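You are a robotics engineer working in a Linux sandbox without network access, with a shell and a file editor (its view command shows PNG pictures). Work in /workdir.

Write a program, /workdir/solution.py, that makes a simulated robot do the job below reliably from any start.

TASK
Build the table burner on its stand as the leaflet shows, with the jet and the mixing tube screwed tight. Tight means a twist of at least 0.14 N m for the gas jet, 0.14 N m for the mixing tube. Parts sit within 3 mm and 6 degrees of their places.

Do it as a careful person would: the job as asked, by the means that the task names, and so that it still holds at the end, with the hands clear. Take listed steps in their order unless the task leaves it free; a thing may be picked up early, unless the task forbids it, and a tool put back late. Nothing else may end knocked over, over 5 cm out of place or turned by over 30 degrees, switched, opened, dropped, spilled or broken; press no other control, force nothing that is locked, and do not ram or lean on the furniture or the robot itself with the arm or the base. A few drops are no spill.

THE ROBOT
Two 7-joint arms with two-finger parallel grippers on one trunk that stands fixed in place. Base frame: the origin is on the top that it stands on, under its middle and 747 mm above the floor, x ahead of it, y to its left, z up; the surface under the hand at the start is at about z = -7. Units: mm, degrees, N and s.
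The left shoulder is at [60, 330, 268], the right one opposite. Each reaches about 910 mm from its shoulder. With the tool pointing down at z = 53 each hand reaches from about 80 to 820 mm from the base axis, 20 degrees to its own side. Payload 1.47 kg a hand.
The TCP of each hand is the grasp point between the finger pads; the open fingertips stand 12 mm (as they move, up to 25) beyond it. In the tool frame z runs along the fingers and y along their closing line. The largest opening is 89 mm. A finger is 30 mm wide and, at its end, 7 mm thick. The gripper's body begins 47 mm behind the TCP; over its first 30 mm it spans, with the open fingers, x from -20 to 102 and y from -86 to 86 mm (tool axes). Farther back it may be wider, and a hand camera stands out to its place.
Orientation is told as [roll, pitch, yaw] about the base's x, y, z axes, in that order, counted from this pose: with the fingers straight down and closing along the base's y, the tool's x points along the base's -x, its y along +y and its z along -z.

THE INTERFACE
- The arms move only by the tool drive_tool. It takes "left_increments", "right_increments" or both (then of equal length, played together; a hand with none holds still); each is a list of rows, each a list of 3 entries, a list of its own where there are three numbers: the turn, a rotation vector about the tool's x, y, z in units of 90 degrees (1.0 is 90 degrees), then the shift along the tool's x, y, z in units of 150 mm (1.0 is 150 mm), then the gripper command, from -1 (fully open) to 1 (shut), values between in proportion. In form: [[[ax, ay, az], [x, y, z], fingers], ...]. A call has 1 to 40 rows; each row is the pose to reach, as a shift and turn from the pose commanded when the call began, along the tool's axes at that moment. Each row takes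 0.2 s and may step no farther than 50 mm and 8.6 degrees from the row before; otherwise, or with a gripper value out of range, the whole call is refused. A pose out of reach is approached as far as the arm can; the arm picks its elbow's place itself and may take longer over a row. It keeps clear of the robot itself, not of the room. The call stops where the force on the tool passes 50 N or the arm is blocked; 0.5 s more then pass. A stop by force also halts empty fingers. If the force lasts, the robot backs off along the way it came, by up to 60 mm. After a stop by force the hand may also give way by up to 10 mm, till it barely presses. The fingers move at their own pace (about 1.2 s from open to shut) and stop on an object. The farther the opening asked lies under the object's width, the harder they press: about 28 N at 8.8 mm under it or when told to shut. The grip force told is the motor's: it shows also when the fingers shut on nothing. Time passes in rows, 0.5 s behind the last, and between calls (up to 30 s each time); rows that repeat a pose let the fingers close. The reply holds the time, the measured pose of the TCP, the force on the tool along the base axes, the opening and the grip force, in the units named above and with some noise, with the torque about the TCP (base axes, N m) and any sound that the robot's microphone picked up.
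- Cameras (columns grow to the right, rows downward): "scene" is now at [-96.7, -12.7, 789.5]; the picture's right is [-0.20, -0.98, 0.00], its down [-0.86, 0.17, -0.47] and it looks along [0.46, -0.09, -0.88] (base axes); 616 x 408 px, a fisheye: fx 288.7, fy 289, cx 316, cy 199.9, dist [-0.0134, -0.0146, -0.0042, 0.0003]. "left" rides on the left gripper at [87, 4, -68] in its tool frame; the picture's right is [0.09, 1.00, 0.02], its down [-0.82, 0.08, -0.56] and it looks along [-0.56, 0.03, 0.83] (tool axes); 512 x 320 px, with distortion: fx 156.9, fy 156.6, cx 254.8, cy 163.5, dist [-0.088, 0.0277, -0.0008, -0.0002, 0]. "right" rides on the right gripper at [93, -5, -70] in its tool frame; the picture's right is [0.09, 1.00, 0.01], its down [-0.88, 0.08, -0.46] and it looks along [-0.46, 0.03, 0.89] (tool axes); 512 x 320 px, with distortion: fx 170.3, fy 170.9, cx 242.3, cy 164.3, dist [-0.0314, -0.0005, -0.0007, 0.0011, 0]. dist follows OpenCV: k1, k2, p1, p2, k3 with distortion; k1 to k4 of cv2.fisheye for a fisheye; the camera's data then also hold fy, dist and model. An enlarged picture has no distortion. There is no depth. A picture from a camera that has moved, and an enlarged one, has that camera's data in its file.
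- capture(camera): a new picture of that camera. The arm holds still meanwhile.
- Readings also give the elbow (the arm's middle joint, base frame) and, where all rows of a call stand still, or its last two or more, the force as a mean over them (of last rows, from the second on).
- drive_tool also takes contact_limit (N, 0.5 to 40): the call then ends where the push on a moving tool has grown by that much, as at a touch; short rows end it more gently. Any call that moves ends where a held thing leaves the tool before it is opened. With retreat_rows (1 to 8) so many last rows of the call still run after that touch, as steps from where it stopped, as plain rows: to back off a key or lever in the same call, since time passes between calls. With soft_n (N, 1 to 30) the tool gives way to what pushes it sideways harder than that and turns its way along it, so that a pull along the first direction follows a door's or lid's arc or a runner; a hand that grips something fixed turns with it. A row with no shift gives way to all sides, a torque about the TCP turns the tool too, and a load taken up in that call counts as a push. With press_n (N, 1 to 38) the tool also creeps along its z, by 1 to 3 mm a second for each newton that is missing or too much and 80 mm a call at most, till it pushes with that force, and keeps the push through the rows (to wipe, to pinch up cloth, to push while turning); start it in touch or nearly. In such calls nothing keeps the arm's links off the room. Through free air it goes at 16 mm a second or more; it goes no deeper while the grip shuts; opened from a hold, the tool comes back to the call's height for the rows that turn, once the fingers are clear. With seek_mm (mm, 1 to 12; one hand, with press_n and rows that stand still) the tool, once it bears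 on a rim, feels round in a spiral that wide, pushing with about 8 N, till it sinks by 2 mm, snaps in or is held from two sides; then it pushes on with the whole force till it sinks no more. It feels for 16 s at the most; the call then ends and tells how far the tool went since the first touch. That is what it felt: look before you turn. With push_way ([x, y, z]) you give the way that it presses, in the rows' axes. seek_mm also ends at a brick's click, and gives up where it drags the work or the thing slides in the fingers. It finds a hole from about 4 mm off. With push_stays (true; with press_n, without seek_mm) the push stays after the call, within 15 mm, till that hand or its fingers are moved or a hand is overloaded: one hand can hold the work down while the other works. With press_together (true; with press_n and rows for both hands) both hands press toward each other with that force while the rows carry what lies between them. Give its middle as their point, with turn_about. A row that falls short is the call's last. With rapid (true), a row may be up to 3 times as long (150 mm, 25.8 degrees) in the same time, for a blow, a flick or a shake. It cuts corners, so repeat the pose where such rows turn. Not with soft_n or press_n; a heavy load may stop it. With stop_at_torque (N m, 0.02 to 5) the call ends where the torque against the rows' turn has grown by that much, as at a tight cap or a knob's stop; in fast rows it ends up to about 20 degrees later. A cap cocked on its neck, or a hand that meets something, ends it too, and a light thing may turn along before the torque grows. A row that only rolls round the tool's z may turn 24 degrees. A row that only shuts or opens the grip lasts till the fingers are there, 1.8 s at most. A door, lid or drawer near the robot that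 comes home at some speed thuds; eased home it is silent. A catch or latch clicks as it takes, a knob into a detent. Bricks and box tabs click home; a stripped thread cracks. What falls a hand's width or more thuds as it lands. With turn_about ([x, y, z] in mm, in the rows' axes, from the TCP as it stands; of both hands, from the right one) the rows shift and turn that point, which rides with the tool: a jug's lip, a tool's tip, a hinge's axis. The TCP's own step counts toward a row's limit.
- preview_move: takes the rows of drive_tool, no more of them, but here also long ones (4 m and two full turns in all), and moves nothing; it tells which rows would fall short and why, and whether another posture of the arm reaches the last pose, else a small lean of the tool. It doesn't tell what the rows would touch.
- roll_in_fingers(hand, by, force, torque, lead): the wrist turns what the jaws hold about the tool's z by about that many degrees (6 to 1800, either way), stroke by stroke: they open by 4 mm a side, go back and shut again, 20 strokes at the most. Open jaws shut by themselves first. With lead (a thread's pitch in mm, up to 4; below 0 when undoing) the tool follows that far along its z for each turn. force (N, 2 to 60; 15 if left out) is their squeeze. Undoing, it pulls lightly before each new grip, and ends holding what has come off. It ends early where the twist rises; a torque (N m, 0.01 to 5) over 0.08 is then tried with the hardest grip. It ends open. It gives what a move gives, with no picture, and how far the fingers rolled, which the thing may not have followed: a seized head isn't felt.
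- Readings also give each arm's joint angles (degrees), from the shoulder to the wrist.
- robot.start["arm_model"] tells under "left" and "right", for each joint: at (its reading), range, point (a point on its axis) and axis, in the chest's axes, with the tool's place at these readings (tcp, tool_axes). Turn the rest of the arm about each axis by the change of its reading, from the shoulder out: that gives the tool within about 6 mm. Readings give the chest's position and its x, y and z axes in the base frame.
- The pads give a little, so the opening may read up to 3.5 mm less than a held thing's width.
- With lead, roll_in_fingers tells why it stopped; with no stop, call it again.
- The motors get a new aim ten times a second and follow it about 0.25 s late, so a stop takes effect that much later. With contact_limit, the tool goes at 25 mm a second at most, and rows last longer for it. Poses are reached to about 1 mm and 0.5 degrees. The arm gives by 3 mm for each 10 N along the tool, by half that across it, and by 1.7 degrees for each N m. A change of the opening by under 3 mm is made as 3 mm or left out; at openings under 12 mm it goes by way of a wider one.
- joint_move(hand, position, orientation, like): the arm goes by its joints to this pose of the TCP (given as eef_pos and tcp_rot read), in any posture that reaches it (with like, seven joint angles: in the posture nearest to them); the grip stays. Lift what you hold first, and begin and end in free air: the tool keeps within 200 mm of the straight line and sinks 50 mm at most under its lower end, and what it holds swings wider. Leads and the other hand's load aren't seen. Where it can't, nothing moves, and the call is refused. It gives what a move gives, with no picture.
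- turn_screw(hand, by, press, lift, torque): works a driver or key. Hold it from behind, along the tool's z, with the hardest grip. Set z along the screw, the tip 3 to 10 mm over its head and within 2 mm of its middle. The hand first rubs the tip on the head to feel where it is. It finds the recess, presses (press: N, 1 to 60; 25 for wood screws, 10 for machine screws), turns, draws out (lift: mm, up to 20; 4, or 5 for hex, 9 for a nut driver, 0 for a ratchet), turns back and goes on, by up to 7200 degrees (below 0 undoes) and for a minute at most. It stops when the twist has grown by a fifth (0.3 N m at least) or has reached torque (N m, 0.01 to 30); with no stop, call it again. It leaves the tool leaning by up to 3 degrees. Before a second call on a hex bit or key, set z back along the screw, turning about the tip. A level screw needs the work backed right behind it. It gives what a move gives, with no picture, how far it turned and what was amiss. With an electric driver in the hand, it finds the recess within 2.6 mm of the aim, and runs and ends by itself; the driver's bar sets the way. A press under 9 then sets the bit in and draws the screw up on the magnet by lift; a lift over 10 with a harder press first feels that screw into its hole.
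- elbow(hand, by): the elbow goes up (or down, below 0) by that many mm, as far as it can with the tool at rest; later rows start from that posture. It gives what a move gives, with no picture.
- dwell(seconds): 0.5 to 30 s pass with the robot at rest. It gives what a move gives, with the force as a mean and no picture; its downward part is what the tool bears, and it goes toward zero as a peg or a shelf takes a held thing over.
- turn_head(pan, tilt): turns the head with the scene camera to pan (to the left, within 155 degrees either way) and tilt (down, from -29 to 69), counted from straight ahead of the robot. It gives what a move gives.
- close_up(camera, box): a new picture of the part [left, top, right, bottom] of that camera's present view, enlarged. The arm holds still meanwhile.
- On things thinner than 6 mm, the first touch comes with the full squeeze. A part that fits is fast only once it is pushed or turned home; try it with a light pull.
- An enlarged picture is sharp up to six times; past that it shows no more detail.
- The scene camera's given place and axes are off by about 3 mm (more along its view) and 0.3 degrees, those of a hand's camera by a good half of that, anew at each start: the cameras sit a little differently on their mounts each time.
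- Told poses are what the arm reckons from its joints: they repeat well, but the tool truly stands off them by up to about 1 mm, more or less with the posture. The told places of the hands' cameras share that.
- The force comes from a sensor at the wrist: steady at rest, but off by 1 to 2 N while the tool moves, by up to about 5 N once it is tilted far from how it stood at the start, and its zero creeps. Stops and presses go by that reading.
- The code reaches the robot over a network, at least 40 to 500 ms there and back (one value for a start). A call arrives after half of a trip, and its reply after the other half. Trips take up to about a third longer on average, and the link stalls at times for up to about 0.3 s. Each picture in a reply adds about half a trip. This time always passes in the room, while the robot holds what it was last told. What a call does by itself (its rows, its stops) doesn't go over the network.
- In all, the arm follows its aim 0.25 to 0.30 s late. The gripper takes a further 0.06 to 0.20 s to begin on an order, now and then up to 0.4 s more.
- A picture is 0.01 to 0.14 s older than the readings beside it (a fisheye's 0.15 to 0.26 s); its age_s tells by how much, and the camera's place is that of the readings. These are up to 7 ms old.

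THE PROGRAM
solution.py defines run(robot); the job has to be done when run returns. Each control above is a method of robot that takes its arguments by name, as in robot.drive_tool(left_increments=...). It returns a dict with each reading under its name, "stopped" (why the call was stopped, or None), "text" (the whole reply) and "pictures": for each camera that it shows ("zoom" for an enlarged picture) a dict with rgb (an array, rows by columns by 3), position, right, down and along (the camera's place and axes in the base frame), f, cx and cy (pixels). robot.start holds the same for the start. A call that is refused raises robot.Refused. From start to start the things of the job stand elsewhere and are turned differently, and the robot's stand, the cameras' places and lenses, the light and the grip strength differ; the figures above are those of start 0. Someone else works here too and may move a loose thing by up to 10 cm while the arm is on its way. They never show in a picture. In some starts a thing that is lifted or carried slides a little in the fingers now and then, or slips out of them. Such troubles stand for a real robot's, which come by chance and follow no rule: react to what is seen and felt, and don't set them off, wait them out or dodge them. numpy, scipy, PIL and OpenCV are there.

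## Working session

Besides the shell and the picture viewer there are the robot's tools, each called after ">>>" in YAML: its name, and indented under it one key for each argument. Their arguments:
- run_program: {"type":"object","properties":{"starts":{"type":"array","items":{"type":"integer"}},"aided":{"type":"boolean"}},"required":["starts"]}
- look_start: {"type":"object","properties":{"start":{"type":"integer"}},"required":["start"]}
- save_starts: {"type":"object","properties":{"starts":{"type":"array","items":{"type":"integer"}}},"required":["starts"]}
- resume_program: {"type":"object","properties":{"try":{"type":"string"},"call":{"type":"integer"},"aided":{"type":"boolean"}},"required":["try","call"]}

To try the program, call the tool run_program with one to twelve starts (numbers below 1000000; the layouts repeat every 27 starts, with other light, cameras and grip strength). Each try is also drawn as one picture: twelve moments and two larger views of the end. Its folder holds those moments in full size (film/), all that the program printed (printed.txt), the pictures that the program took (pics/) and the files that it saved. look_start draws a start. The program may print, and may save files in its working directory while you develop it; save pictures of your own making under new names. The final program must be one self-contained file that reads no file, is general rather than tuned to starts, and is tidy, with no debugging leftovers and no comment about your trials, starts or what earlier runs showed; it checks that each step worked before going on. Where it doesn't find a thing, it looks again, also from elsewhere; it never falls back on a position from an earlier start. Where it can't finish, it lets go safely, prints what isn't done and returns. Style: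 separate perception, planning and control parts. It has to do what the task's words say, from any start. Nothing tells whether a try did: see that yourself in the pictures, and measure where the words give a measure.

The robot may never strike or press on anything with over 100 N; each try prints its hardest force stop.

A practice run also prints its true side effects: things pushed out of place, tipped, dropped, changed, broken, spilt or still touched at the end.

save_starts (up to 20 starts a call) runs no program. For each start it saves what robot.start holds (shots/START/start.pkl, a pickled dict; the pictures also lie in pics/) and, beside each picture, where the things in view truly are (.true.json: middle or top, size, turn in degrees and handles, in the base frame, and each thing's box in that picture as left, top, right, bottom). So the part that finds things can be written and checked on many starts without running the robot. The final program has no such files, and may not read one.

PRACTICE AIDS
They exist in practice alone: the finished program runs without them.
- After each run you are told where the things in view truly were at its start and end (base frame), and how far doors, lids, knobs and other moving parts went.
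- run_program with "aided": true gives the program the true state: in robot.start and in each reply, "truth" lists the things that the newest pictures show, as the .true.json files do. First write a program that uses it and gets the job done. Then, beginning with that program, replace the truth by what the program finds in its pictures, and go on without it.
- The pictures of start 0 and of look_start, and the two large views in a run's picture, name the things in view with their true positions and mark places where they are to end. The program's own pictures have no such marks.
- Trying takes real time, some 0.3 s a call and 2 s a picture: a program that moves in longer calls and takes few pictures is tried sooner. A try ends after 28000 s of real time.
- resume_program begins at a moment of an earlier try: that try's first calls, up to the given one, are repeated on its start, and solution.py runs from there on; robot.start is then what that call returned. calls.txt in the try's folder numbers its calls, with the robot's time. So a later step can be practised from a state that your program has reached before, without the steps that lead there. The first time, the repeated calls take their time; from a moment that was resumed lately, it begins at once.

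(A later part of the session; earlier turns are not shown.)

>>> run_program:
  starts: [68,69,70,71,72,73,74,75,76,77,78,79]
  aided: true

```text
start 68: the program ran to its end; ended at 700 s after 298 calls; force stops 0; side effects: none; picture: runs/019_start68/film.png
truly, at the start (base frame, mm): burner stand middle [334.0, -41.0, 22.0], turned 89.0 degrees; air shutter middle [359.0, 153.0, 15.0], turned -126.0 degrees; pierced gallery middle [408.0, 242.0, 24.0], turned 55.0 degrees; clay burner head middle [329.0, -242.0, 18.0], turned -5.0 degrees; tall mantle middle [398.0, -251.0, 32.0], turned -6.0 degrees; glass chimney middle [419.0, -345.0, 63.0], turned -121.0 degrees; gas jet middle [288.0, 148.0, 16.0], turned -72.0 degrees; mixing tube middle [407.0, 143.0, 17.0], turned -82.0 degrees; table burner leaflet middle [595.0, -3.0, 121.0], turned -84.0 degrees; table burner parts board middle [370.0, -317.0, 4.0], turned -88.0 degrees; table burner parts board middle [321.0, 217.0, 6.0], turned -85.0 degrees
truly, at the end (base frame, mm): burner stand middle [333.0, -41.0, 22.0], turned 89.0 degrees; air shutter middle [334.0, -41.0, 76.0], turned -132.0 degrees; pierced gallery middle [334.0, -41.0, 123.0], turned 24.0 degrees; clay burner head middle [334.0, -41.0, 145.0], turned 15.0 degrees; tall mantle middle [334.0, -41.0, 176.0], turned 9.0 degrees; glass chimney middle [334.0, -40.0, 181.0], turned -91.0 degrees; gas jet middle [333.0, -41.0, 52.0], turned -85.0 degrees; mixing tube middle [333.0, -41.0, 88.0], turned -132.0 degrees; table burner parts board middle [370.0, -317.0, 4.0], turned -88.0 degrees; table burner parts board middle [321.0, 217.0, 6.0], turned -85.0 degrees
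[700] The burner is built.
real 833 s, cpu 63 s, sim 700 s

start 69: the program ran to its end; ended at 3300 s after 981 calls; force stops 0; side effects: none; picture: runs/019_start69/film.png
truly, at the start (base frame, mm): burner stand middle [265.0, -3.0, 20.0], turned 91.0 degrees; air shutter middle [307.0, 88.0, 4.0], turned -102.0 degrees; pierced gallery middle [292.0, 321.0, 15.0], turned -42.0 degrees; clay burner head middle [358.0, -392.0, 17.0], turned -11.0 degrees; tall mantle middle [320.0, -336.0, 30.0], turned 1.0 degrees; glass chimney middle [386.0, -260.0, 49.0], turned -27.0 degrees; gas jet middle [246.0, 159.0, 14.0], turned 46.0 degrees; mixing tube middle [346.0, 241.0, 16.0], turned 13.0 degrees; table burner leaflet middle [535.0, -76.0, 128.0], turned -90.0 degrees; table burner parts board middle [265.0, 203.0, 5.0], turned -90.0 degrees; table burner parts board middle [284.0, -374.0, 3.0], turned -74.0 degrees
truly, at the end (base frame, mm): burner stand middle [265.0, -3.0, 20.0], turned 91.0 degrees; air shutter middle [264.0, -3.0, 72.0], turned 156.0 degrees; pierced gallery middle [264.0, -4.0, 115.0], turned 74.0 degrees; clay burner head middle [265.0, -3.0, 136.0], turned 67.0 degrees; tall mantle middle [265.0, -3.0, 166.0], turned 32.0 degrees; glass chimney middle [327.0, -105.0, 19.0], turned 142.0 degrees; gas jet middle [265.0, -3.0, 48.0], turned 35.0 degrees; mixing tube middle [265.0, -3.0, 82.0], turned 156.0 degrees; table burner parts board middle [284.0, -374.0, 3.0], turned -74.0 degrees; table burner parts board middle [266.0, 203.0, 5.0], turned -90.0 degrees
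[293] Setback: the left hand was stopped: stopped in row 10 (left hand): the held thing left the tool; the commanded pose is now the measured one.
[745] Setback: the right hand was stopped: stopped in row 9 (right hand): the held thing left the tool; the commanded pose is now the measured one.
[1104] Setback: the glass chimney is nowhere to be seen.
[1481] Setback: the glass chimney is nowhere to be seen.
[1577] Setback: the glass chimney is not where it was seen.
[2027] Setback: the glass chimney is nowhere to be seen.
[2432] Setback: the glass chimney is nowhere to be seen.
[2531] Setback: the glass chimney is not where it was seen.
[2889] Setback: the glass chimney is nowhere to be seen.
[3288] Setback: the glass chimney is nowhere to be seen.
[3300] Not done: glass chimney.
real 4374 s, cpu 1884 s, sim 3300 s

start 70: the program ran to its end; ended at 803 s after 401 calls; force stops 0; side effects: none; picture: runs/019_start70/film.png
truly, at the start (base frame, mm): burner stand middle [260.0, -64.0, 19.0], turned 64.0 degrees; air shutter middle [368.0, 240.0, 13.0], turned -28.0 degrees; pierced gallery middle [320.0, 305.0, 21.0], turned -50.0 degrees; clay burner head middle [307.0, -234.0, 16.0], turned -143.0 degrees; tall mantle middle [427.0, -306.0, 19.0], turned -10.0 degrees; glass chimney middle [139.0, -161.0, 17.0], turned -130.0 degrees; gas jet middle [351.0, 119.0, 4.0], turned 118.0 degrees; mixing tube middle [482.0, 183.0, 10.0], turned 57.0 degrees; table burner leaflet middle [597.0, -49.0, 123.0], turned -93.0 degrees; table burner parts board middle [302.0, -315.0, 3.0], turned -91.0 degrees; table burner parts board middle [368.0, 256.0, 4.0], turned -91.0 degrees
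truly, at the end (base frame, mm): burner stand middle [260.0, -64.0, 19.0], turned 64.0 degrees; air shutter middle [260.0, -63.0, 68.0], turned -122.0 degrees; pierced gallery middle [259.0, -64.0, 110.0], turned -63.0 degrees; clay burner head middle [260.0, -63.0, 130.0], turned -121.0 degrees; tall mantle middle [260.0, -63.0, 159.0], turned 41.0 degrees; glass chimney middle [259.0, -63.0, 163.0], turned 42.0 degrees; gas jet middle [260.0, -64.0, 46.0], turned -121.0 degrees; mixing tube middle [260.0, -64.0, 78.0], turned -124.0 degrees; table burner parts board middle [302.0, -315.0, 3.0], turned -91.0 degrees; table burner parts board middle [368.0, 256.0, 5.0], turned -91.0 degrees
[518] Setback: the right hand was stopped: stopped in row 8 (right hand): the held thing left the tool; the commanded pose is now the measured one.
[635] Setback: the tall mantle has moved.
[802] The burner is built.
real 983 s, cpu 122 s, sim 802 s

start 71: the program ran to its end; ended at 710 s after 345 calls; force stops 0; side effects: none; picture: runs/019_start71/film.png
truly, at the start (base frame, mm): burner stand middle [314.0, 75.0, 24.0], turned 117.0 degrees; air shutter middle [335.0, 337.0, 18.0], turned -66.0 degrees; pierced gallery middle [430.0, 342.0, 25.0], turned 76.0 degrees; clay burner head middle [367.0, -274.0, 21.0], turned -136.0 degrees; tall mantle middle [330.0, -324.0, 33.0], turned -18.0 degrees; glass chimney middle [368.0, -165.0, 60.0], turned -169.0 degrees; gas jet middle [346.0, 204.0, 9.0], turned -38.0 degrees; mixing tube middle [313.0, 410.0, 20.0], turned 55.0 degrees; table burner parts board middle [340.0, 353.0, 9.0], turned -103.0 degrees; table burner leaflet middle [586.0, 26.0, 127.0], turned -95.0 degrees; table burner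 parts board middle [350.0, -229.0, 8.0], turned -121.0 degrees
truly, at the end (base frame, mm): burner stand middle [314.0, 75.0, 24.0], turned 116.0 degrees; air shutter middle [313.0, 75.0, 73.0], turned -114.0 degrees; pierced gallery middle [314.0, 75.0, 114.0], turned 26.0 degrees; clay burner head middle [314.0, 75.0, 134.0], turned -97.0 degrees; tall mantle middle [314.0, 75.0, 162.0], turned 53.0 degrees; glass chimney middle [314.0, 76.0, 166.0], turned -139.0 degrees; gas jet middle [314.0, 75.0, 50.0], turned 49.0 degrees; mixing tube middle [314.0, 75.0, 83.0], turned 156.0 degrees; table burner parts board middle [340.0, 353.0, 9.0], turned -103.0 degrees; table burner parts board middle [350.0, -229.0, 8.0], turned -121.0 degrees
[604] Setback: neither arm can get at the tall mantle.
[710] The burner is built.
real 946 s, cpu 97 s, sim 710 s

start 72: the program ran to its end; ended at 648 s after 308 calls; force stops 0; side effects: none; picture: runs/019_start72/film.png
truly, at the start (base frame, mm): burner stand middle [186.0, 111.0, 20.0], turned 166.0 degrees; air shutter middle [185.0, 226.0, 4.0], turned 76.0 degrees; pierced gallery middle [344.0, 308.0, 22.0], turned -28.0 degrees; clay burner head middle [275.0, -185.0, 17.0], turned 32.0 degrees; tall mantle middle [254.0, -99.0, 31.0], turned 107.0 degrees; glass chimney middle [359.0, -223.0, 61.0], turned -74.0 degrees; gas jet middle [206.0, 301.0, 14.0], turned 90.0 degrees; mixing tube middle [419.0, 432.0, 6.0], turned -43.0 degrees; table burner leaflet middle [524.0, 127.0, 133.0], turned -85.0 degrees; table burner parts board middle [237.0, 376.0, 5.0], turned -85.0 degrees; table burner parts board middle [277.0, -184.0, 2.0], turned -96.0 degrees
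truly, at the end (base frame, mm): burner stand middle [186.0, 110.0, 20.0], turned 166.0 degrees; air shutter middle [185.0, 226.0, 4.0], turned 76.0 degrees; pierced gallery middle [344.0, 308.0, 22.0], turned -28.0 degrees; clay burner head middle [275.0, -185.0, 17.0], turned 32.0 degrees; tall mantle middle [254.0, -99.0, 31.0], turned 107.0 degrees; glass chimney middle [359.0, -223.0, 61.0], turned -74.0 degrees; gas jet middle [186.0, 110.0, 50.0], turned -7.0 degrees; mixing tube middle [186.0, 110.0, 90.0], turned 155.0 degrees; table burner parts board middle [237.0, 376.0, 5.0], turned -85.0 degrees; table burner parts board middle [277.0, -184.0, 2.0], turned -96.0 degrees
[268] Setback: the left hand was stopped: stopped in row 5 (left hand): the held thing left the tool; the commanded pose is now the measured one.
[328] Setback: the jaws missed the mixing tube.
[382] Setback: the jaws missed the mixing tube.
[558] Setback: neither arm can get at the mixing tube.
[579] Setback: neither arm can get at the mixing tube.
[595] Setback: neither arm can get at the mixing tube.
[610] Setback: neither arm can get at the mixing tube.
[626] Setback: neither arm can get at the mixing tube.
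[642] Setback: neither arm can get at the mixing tube.
[648] Not done: mixing tube, air shutter, pierced gallery, clay burner head, tall mantle, glass chimney.
real 770 s, cpu 114 s, sim 648 s

start 73: the program ran to its end; ended at 761 s after 406 calls; force stops 0; side effects: none; picture: runs/019_start73/film.png
truly, at the start (base frame, mm): burner stand middle [314.0, -39.0, 23.0], turned 39.0 degrees; air shutter middle [304.0, 261.0, 17.0], turned 80.0 degrees; pierced gallery middle [361.0, 336.0, 25.0], turned 52.0 degrees; clay burner head middle [390.0, -231.0, 20.0], turned 17.0 degrees; tall mantle middle [277.0, -334.0, 32.0], turned 151.0 degrees; glass chimney middle [388.0, -65.0, 22.0], turned -25.0 degrees; gas jet middle [259.0, 177.0, 8.0], turned 150.0 degrees; mixing tube middle [392.0, 252.0, 19.0], turned -140.0 degrees; table burner parts board middle [328.0, 322.0, 9.0], turned -96.0 degrees; table burner leaflet middle [587.0, 3.0, 136.0], turned -88.0 degrees; table burner parts board middle [347.0, -248.0, 7.0], turned -92.0 degrees
truly, at the end (base frame, mm): burner stand middle [314.0, -39.0, 23.0], turned 39.0 degrees; air shutter middle [314.0, -39.0, 71.0], turned 60.0 degrees; pierced gallery middle [314.0, -39.0, 112.0], turned -7.0 degrees; clay burner head middle [315.0, -39.0, 132.0], turned 27.0 degrees; tall mantle middle [315.0, -40.0, 160.0], turned -180.0 degrees; glass chimney middle [315.0, -39.0, 164.0], turned 114.0 degrees; gas jet middle [314.0, -39.0, 49.0], turned -141.0 degrees; mixing tube middle [314.0, -39.0, 81.0], turned -125.0 degrees; table burner parts board middle [328.0, 322.0, 9.0], turned -96.0 degrees; table burner parts board middle [347.0, -248.0, 7.0], turned -92.0 degrees
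[577] Setback: the tall mantle does not go in.
[761] The burner is built.
real 1030 s, cpu 106 s, sim 761 s

start 74: the program ran to its end; ended at 620 s after 335 calls; force stops 0; side effects: none; picture: runs/019_start74/film.png
truly, at the start (base frame, mm): burner stand middle [253.0, 10.0, 23.0], turned -60.0 degrees; air shutter middle [238.0, 175.0, 7.0], turned -113.0 degrees; pierced gallery middle [337.0, 369.0, 25.0], turned -64.0 degrees; clay burner head middle [241.0, -335.0, 20.0], turned -80.0 degrees; tall mantle middle [206.0, -194.0, 33.0], turned 161.0 degrees; glass chimney middle [335.0, -300.0, 61.0], turned -19.0 degrees; gas jet middle [258.0, 241.0, 18.0], turned 89.0 degrees; mixing tube middle [401.0, 407.0, 9.0], turned 53.0 degrees; table burner leaflet middle [506.0, -34.0, 130.0], turned -100.0 degrees; table burner parts board middle [278.0, 315.0, 8.0], turned -108.0 degrees; table burner parts board middle [243.0, -283.0, 6.0], turned -87.0 degrees
truly, at the end (base frame, mm): burner stand middle [253.0, 10.0, 23.0], turned -59.0 degrees; air shutter middle [253.0, 10.0, 74.0], turned -80.0 degrees; pierced gallery middle [253.0, 10.0, 118.0], turned -135.0 degrees; tall mantle middle [253.0, 9.0, 168.0], turned 161.0 degrees; glass chimney middle [253.0, 9.0, 172.0], turned 22.0 degrees; gas jet middle [253.0, 10.0, 51.0], turned 155.0 degrees; mixing tube middle [253.0, 10.0, 85.0], turned -171.0 degrees; table burner parts board middle [278.0, 315.0, 8.0], turned -108.0 degrees; table burner parts board middle [243.0, -283.0, 6.0], turned -87.0 degrees
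[95] Setback: the gas jet has moved.
[620] The burner is built.
real 769 s, cpu 65 s, sim 620 s

start 75: the program ran to its end; ended at 666 s after 329 calls; force stops 0; side effects: none; picture: runs/019_start75/film.png
truly, at the start (base frame, mm): burner stand middle [297.0, -72.0, 25.0], turned -62.0 degrees; air shutter middle [334.0, 103.0, 8.0], turned -86.0 degrees; pierced gallery middle [363.0, 354.0, 27.0], turned -157.0 degrees; clay burner head middle [240.0, -294.0, 22.0], turned -4.0 degrees; tall mantle middle [305.0, -324.0, 36.0], turned -128.0 degrees; glass chimney middle [393.0, -221.0, 67.0], turned -1.0 degrees; gas jet middle [228.0, 155.0, 19.0], turned 141.0 degrees; mixing tube middle [373.0, 147.0, 9.0], turned -107.0 degrees; table burner parts board middle [297.0, 270.0, 9.0], turned -82.0 degrees; table burner leaflet middle [551.0, -39.0, 122.0], turned -88.0 degrees; table burner parts board middle [311.0, -298.0, 7.0], turned -91.0 degrees
truly, at the end (base frame, mm): burner stand middle [297.0, -71.0, 25.0], turned -62.0 degrees; air shutter middle [297.0, -71.0, 81.0], turned -108.0 degrees; pierced gallery middle [297.0, -72.0, 128.0], turned -178.0 degrees; clay burner head middle [297.0, -72.0, 151.0], turned 25.0 degrees; tall mantle middle [297.0, -73.0, 183.0], turned -99.0 degrees; glass chimney middle [297.0, -71.0, 187.0], turned 19.0 degrees; gas jet middle [297.0, -71.0, 55.0], turned 98.0 degrees; mixing tube middle [297.0, -71.0, 92.0], turned -107.0 degrees; table burner parts board middle [311.0, -298.0, 7.0], turned -91.0 degrees; table burner parts board middle [297.0, 270.0, 9.0], turned -82.0 degrees
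[666] The burner is built.
real 851 s, cpu 94 s, sim 666 s

start 76: the program ran to its end; ended at 780 s after 402 calls; force stops 0; side effects: none; picture: runs/019_start76/film.png
truly, at the start (base frame, mm): burner stand middle [234.0, -6.0, 27.0], turned 127.0 degrees; air shutter middle [325.0, 258.0, 20.0], turned 102.0 degrees; pierced gallery middle [405.0, 414.0, 29.0], turned 133.0 degrees; clay burner head middle [172.0, -187.0, 23.0], turned 16.0 degrees; tall mantle middle [206.0, -299.0, 37.0], turned -151.0 degrees; glass chimney middle [301.0, -216.0, 69.0], turned -26.0 degrees; gas jet middle [279.0, 212.0, 21.0], turned -108.0 degrees; mixing tube middle [294.0, 378.0, 22.0], turned 109.0 degrees; table burner leaflet middle [534.0, -68.0, 128.0], turned -93.0 degrees; table burner parts board middle [323.0, 312.0, 11.0], turned -91.0 degrees; table burner parts board middle [247.0, -268.0, 8.0], turned -85.0 degrees
truly, at the end (base frame, mm): burner stand middle [234.0, -6.0, 27.0], turned 127.0 degrees; air shutter middle [234.0, -5.0, 83.0], turned 70.0 degrees; pierced gallery middle [234.0, -6.0, 130.0], turned 63.0 degrees; clay burner head middle [235.0, -6.0, 153.0], turned 77.0 degrees; tall mantle middle [235.0, -6.0, 185.0], turned -103.0 degrees; glass chimney middle [235.0, -6.0, 189.0], turned -23.0 degrees; gas jet middle [234.0, -6.0, 58.0], turned 68.0 degrees; mixing tube middle [234.0, -6.0, 94.0], turned -111.0 degrees; table burner parts board middle [323.0, 312.0, 11.0], turned -91.0 degrees; table burner parts board middle [247.0, -268.0, 8.0], turned -85.0 degrees
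[662] Setback: the glass chimney is not in the jaws as it was.
[759] Setback: the glass chimney does not sit right.
[779] The burner is built.
real 1014 s, cpu 133 s, sim 779 s

start 77: the program ran to its end; ended at 750 s after 373 calls; force stops 0; side effects: none; picture: runs/019_start77/film.png
truly, at the start (base frame, mm): burner stand middle [373.0, -86.0, 20.0], turned -32.0 degrees; air shutter middle [346.0, 63.0, 3.0], turned 41.0 degrees; pierced gallery middle [419.0, 138.0, 22.0], turned 39.0 degrees; clay burner head middle [277.0, -341.0, 17.0], turned 123.0 degrees; tall mantle middle [453.0, -378.0, 31.0], turned -24.0 degrees; glass chimney middle [389.0, -293.0, 62.0], turned 2.0 degrees; gas jet middle [285.0, 185.0, 14.0], turned 127.0 degrees; mixing tube middle [445.0, 195.0, 11.0], turned -35.0 degrees; table burner leaflet middle [644.0, -80.0, 115.0], turned -84.0 degrees; table burner parts board middle [322.0, 203.0, 4.0], turned -82.0 degrees; table burner parts board middle [382.0, -390.0, 2.0], turned -82.0 degrees
truly, at the end (base frame, mm): burner stand middle [373.0, -86.0, 20.0], turned -32.0 degrees; air shutter middle [373.0, -85.0, 76.0], turned 36.0 degrees; pierced gallery middle [374.0, -86.0, 122.0], turned 19.0 degrees; clay burner head middle [374.0, -86.0, 145.0], turned -175.0 degrees; tall mantle middle [374.0, -86.0, 176.0], turned 15.0 degrees; glass chimney middle [374.0, -86.0, 181.0], turned 22.0 degrees; gas jet middle [373.0, -86.0, 51.0], turned -104.0 degrees; mixing tube middle [373.0, -86.0, 87.0], turned 36.0 degrees; table burner parts board middle [382.0, -390.0, 2.0], turned -82.0 degrees; table burner parts board middle [322.0, 203.0, 4.0], turned -82.0 degrees
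[522] Setback: the left hand was stopped: stopped in row 5 (left hand): the held thing left the tool; the commanded pose is now the measured one.
[644] Setback: the right hand was stopped: stopped in row 5 (right hand): the held thing left the tool; the commanded pose is now the measured one.
[750] The burner is built.
real 994 s, cpu 110 s, sim 750 s

start 78: the program ran to its end; ended at 706 s after 327 calls; force stops 0; side effects: none; picture: runs/019_start78/film.png
truly, at the start (base frame, mm): burner stand middle [286.0, -50.0, 23.0], turned 153.0 degrees; air shutter middle [255.0, 139.0, 7.0], turned -1.0 degrees; pierced gallery middle [407.0, 218.0, 25.0], turned 98.0 degrees; clay burner head middle [165.0, -201.0, 10.0], turned -150.0 degrees; tall mantle middle [209.0, -252.0, 33.0], turned 90.0 degrees; glass chimney middle [286.0, -344.0, 62.0], turned 173.0 degrees; gas jet middle [332.0, 255.0, 17.0], turned 0.0 degrees; mixing tube middle [435.0, 288.0, 19.0], turned 71.0 degrees; table burner leaflet middle [527.0, -74.0, 126.0], turned -96.0 degrees; table burner parts board middle [347.0, 333.0, 8.0], turned -105.0 degrees; table burner parts board middle [280.0, -280.0, 6.0], turned -99.0 degrees
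truly, at the end (base frame, mm): burner stand middle [286.0, -50.0, 23.0], turned 153.0 degrees; air shutter middle [285.0, -50.0, 75.0], turned -76.0 degrees; pierced gallery middle [286.0, -50.0, 118.0], turned 58.0 degrees; clay burner head middle [286.0, -50.0, 139.0], turned -81.0 degrees; tall mantle middle [286.0, -50.0, 169.0], turned 91.0 degrees; glass chimney middle [287.0, -50.0, 173.0], turned 163.0 degrees; gas jet middle [286.0, -50.0, 51.0], turned -17.0 degrees; mixing tube middle [286.0, -50.0, 85.0], turned -77.0 degrees; table burner parts board middle [347.0, 333.0, 8.0], turned -105.0 degrees; table burner parts board middle [280.0, -281.0, 6.0], turned -99.0 degrees
[706] The burner is built.
real 921 s, cpu 92 s, sim 706 s

start 79: the program ran to its end; ended at 690 s after 346 calls; force stops 0; side effects: none; picture: runs/019_start79/film.png
truly, at the start (base frame, mm): burner stand middle [251.0, 21.0, 20.0], turned -40.0 degrees; air shutter middle [207.0, 296.0, 15.0], turned 146.0 degrees; pierced gallery middle [238.0, 385.0, 22.0], turned 30.0 degrees; clay burner head middle [273.0, -222.0, 17.0], turned 29.0 degrees; tall mantle middle [288.0, -141.0, 30.0], turned 42.0 degrees; glass chimney middle [324.0, -205.0, 57.0], turned -88.0 degrees; gas jet middle [232.0, 208.0, 6.0], turned 34.0 degrees; mixing tube middle [374.0, 418.0, 7.0], turned 4.0 degrees; table burner leaflet middle [512.0, 80.0, 135.0], turned -87.0 degrees; table burner parts board middle [257.0, 357.0, 6.0], turned -88.0 degrees; table burner parts board middle [248.0, -212.0, 4.0], turned -88.0 degrees
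truly, at the end (base frame, mm): burner stand middle [251.0, 21.0, 20.0], turned -40.0 degrees; air shutter middle [252.0, 22.0, 69.0], turned -176.0 degrees; pierced gallery middle [251.0, 22.0, 110.0], turned 20.0 degrees; tall mantle middle [251.0, 21.0, 158.0], turned 93.0 degrees; glass chimney middle [251.0, 21.0, 162.0], turned -67.0 degrees; gas jet middle [251.0, 21.0, 47.0], turned 103.0 degrees; mixing tube middle [251.0, 21.0, 79.0], turned -177.0 degrees; table burner parts board middle [257.0, 356.0, 6.0], turned -89.0 degrees; table burner parts board middle [248.0, -212.0, 4.0], turned -88.0 degrees
[112] Setback: the gas jet has moved.
[690] The burner is built.
real 948 s, cpu 112 s, sim 690 s
```

```bash
cd /workdir; ls; ls dev dev/src; wc -l dev/src/*; ls runs | tail -30; cat dev/build.sh
```

```text
dev
pics
runs
shots
show.py
show2.py
solution.py
start0
dev:
base.py
build.sh
dbg.py
debug.py
ed.py
fitprof.py
gt.pkl
kin.py
mont.py
o0.txt
o1.txt
prof0.py
rv.py
sl.py
sol.py
sor.py
src
src_v1
src_v2
st.py
sv.py
t1.py
t2.py
t3.py
t4.py
t5.py
t6.py
t7.py
util.py

dev/src:
10_head.py
20_catalog.py
30_perception.py
35_survey.py
40_planning.py
50_control.py
60_job.py
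  105 dev/src/10_head.py
   58 dev/src/20_catalog.py
  350 dev/src/30_perception.py
  203 dev/src/35_survey.py
  492 dev/src/40_planning.py
  202 dev/src/50_control.py
  405 dev/src/60_job.py
 1815 total
014_start2
015_start2
016_start0
016_start2
017_start0
017_start2
018_start55
018_start57
018_start58
018_start59
018_start60
018_start61
018_start62
018_start63
018_start64
018_start65
018_start66
018_start67
019_start68
019_start69
019_start70
019_start71
019_start72
019_start73
019_start74
019_start75
019_start76
019_start77
019_start78
019_start79
#!/bin/bash
cd /workdir/dev; cat src/[0-9]*.py > sol.py
if [ "$1" = dev ]; then cat sol.py debug.py > ../solution.py; elif [ "$1" = final ]; then cp sol.py ../solution.py; fi
python3 -c "import sol"
```

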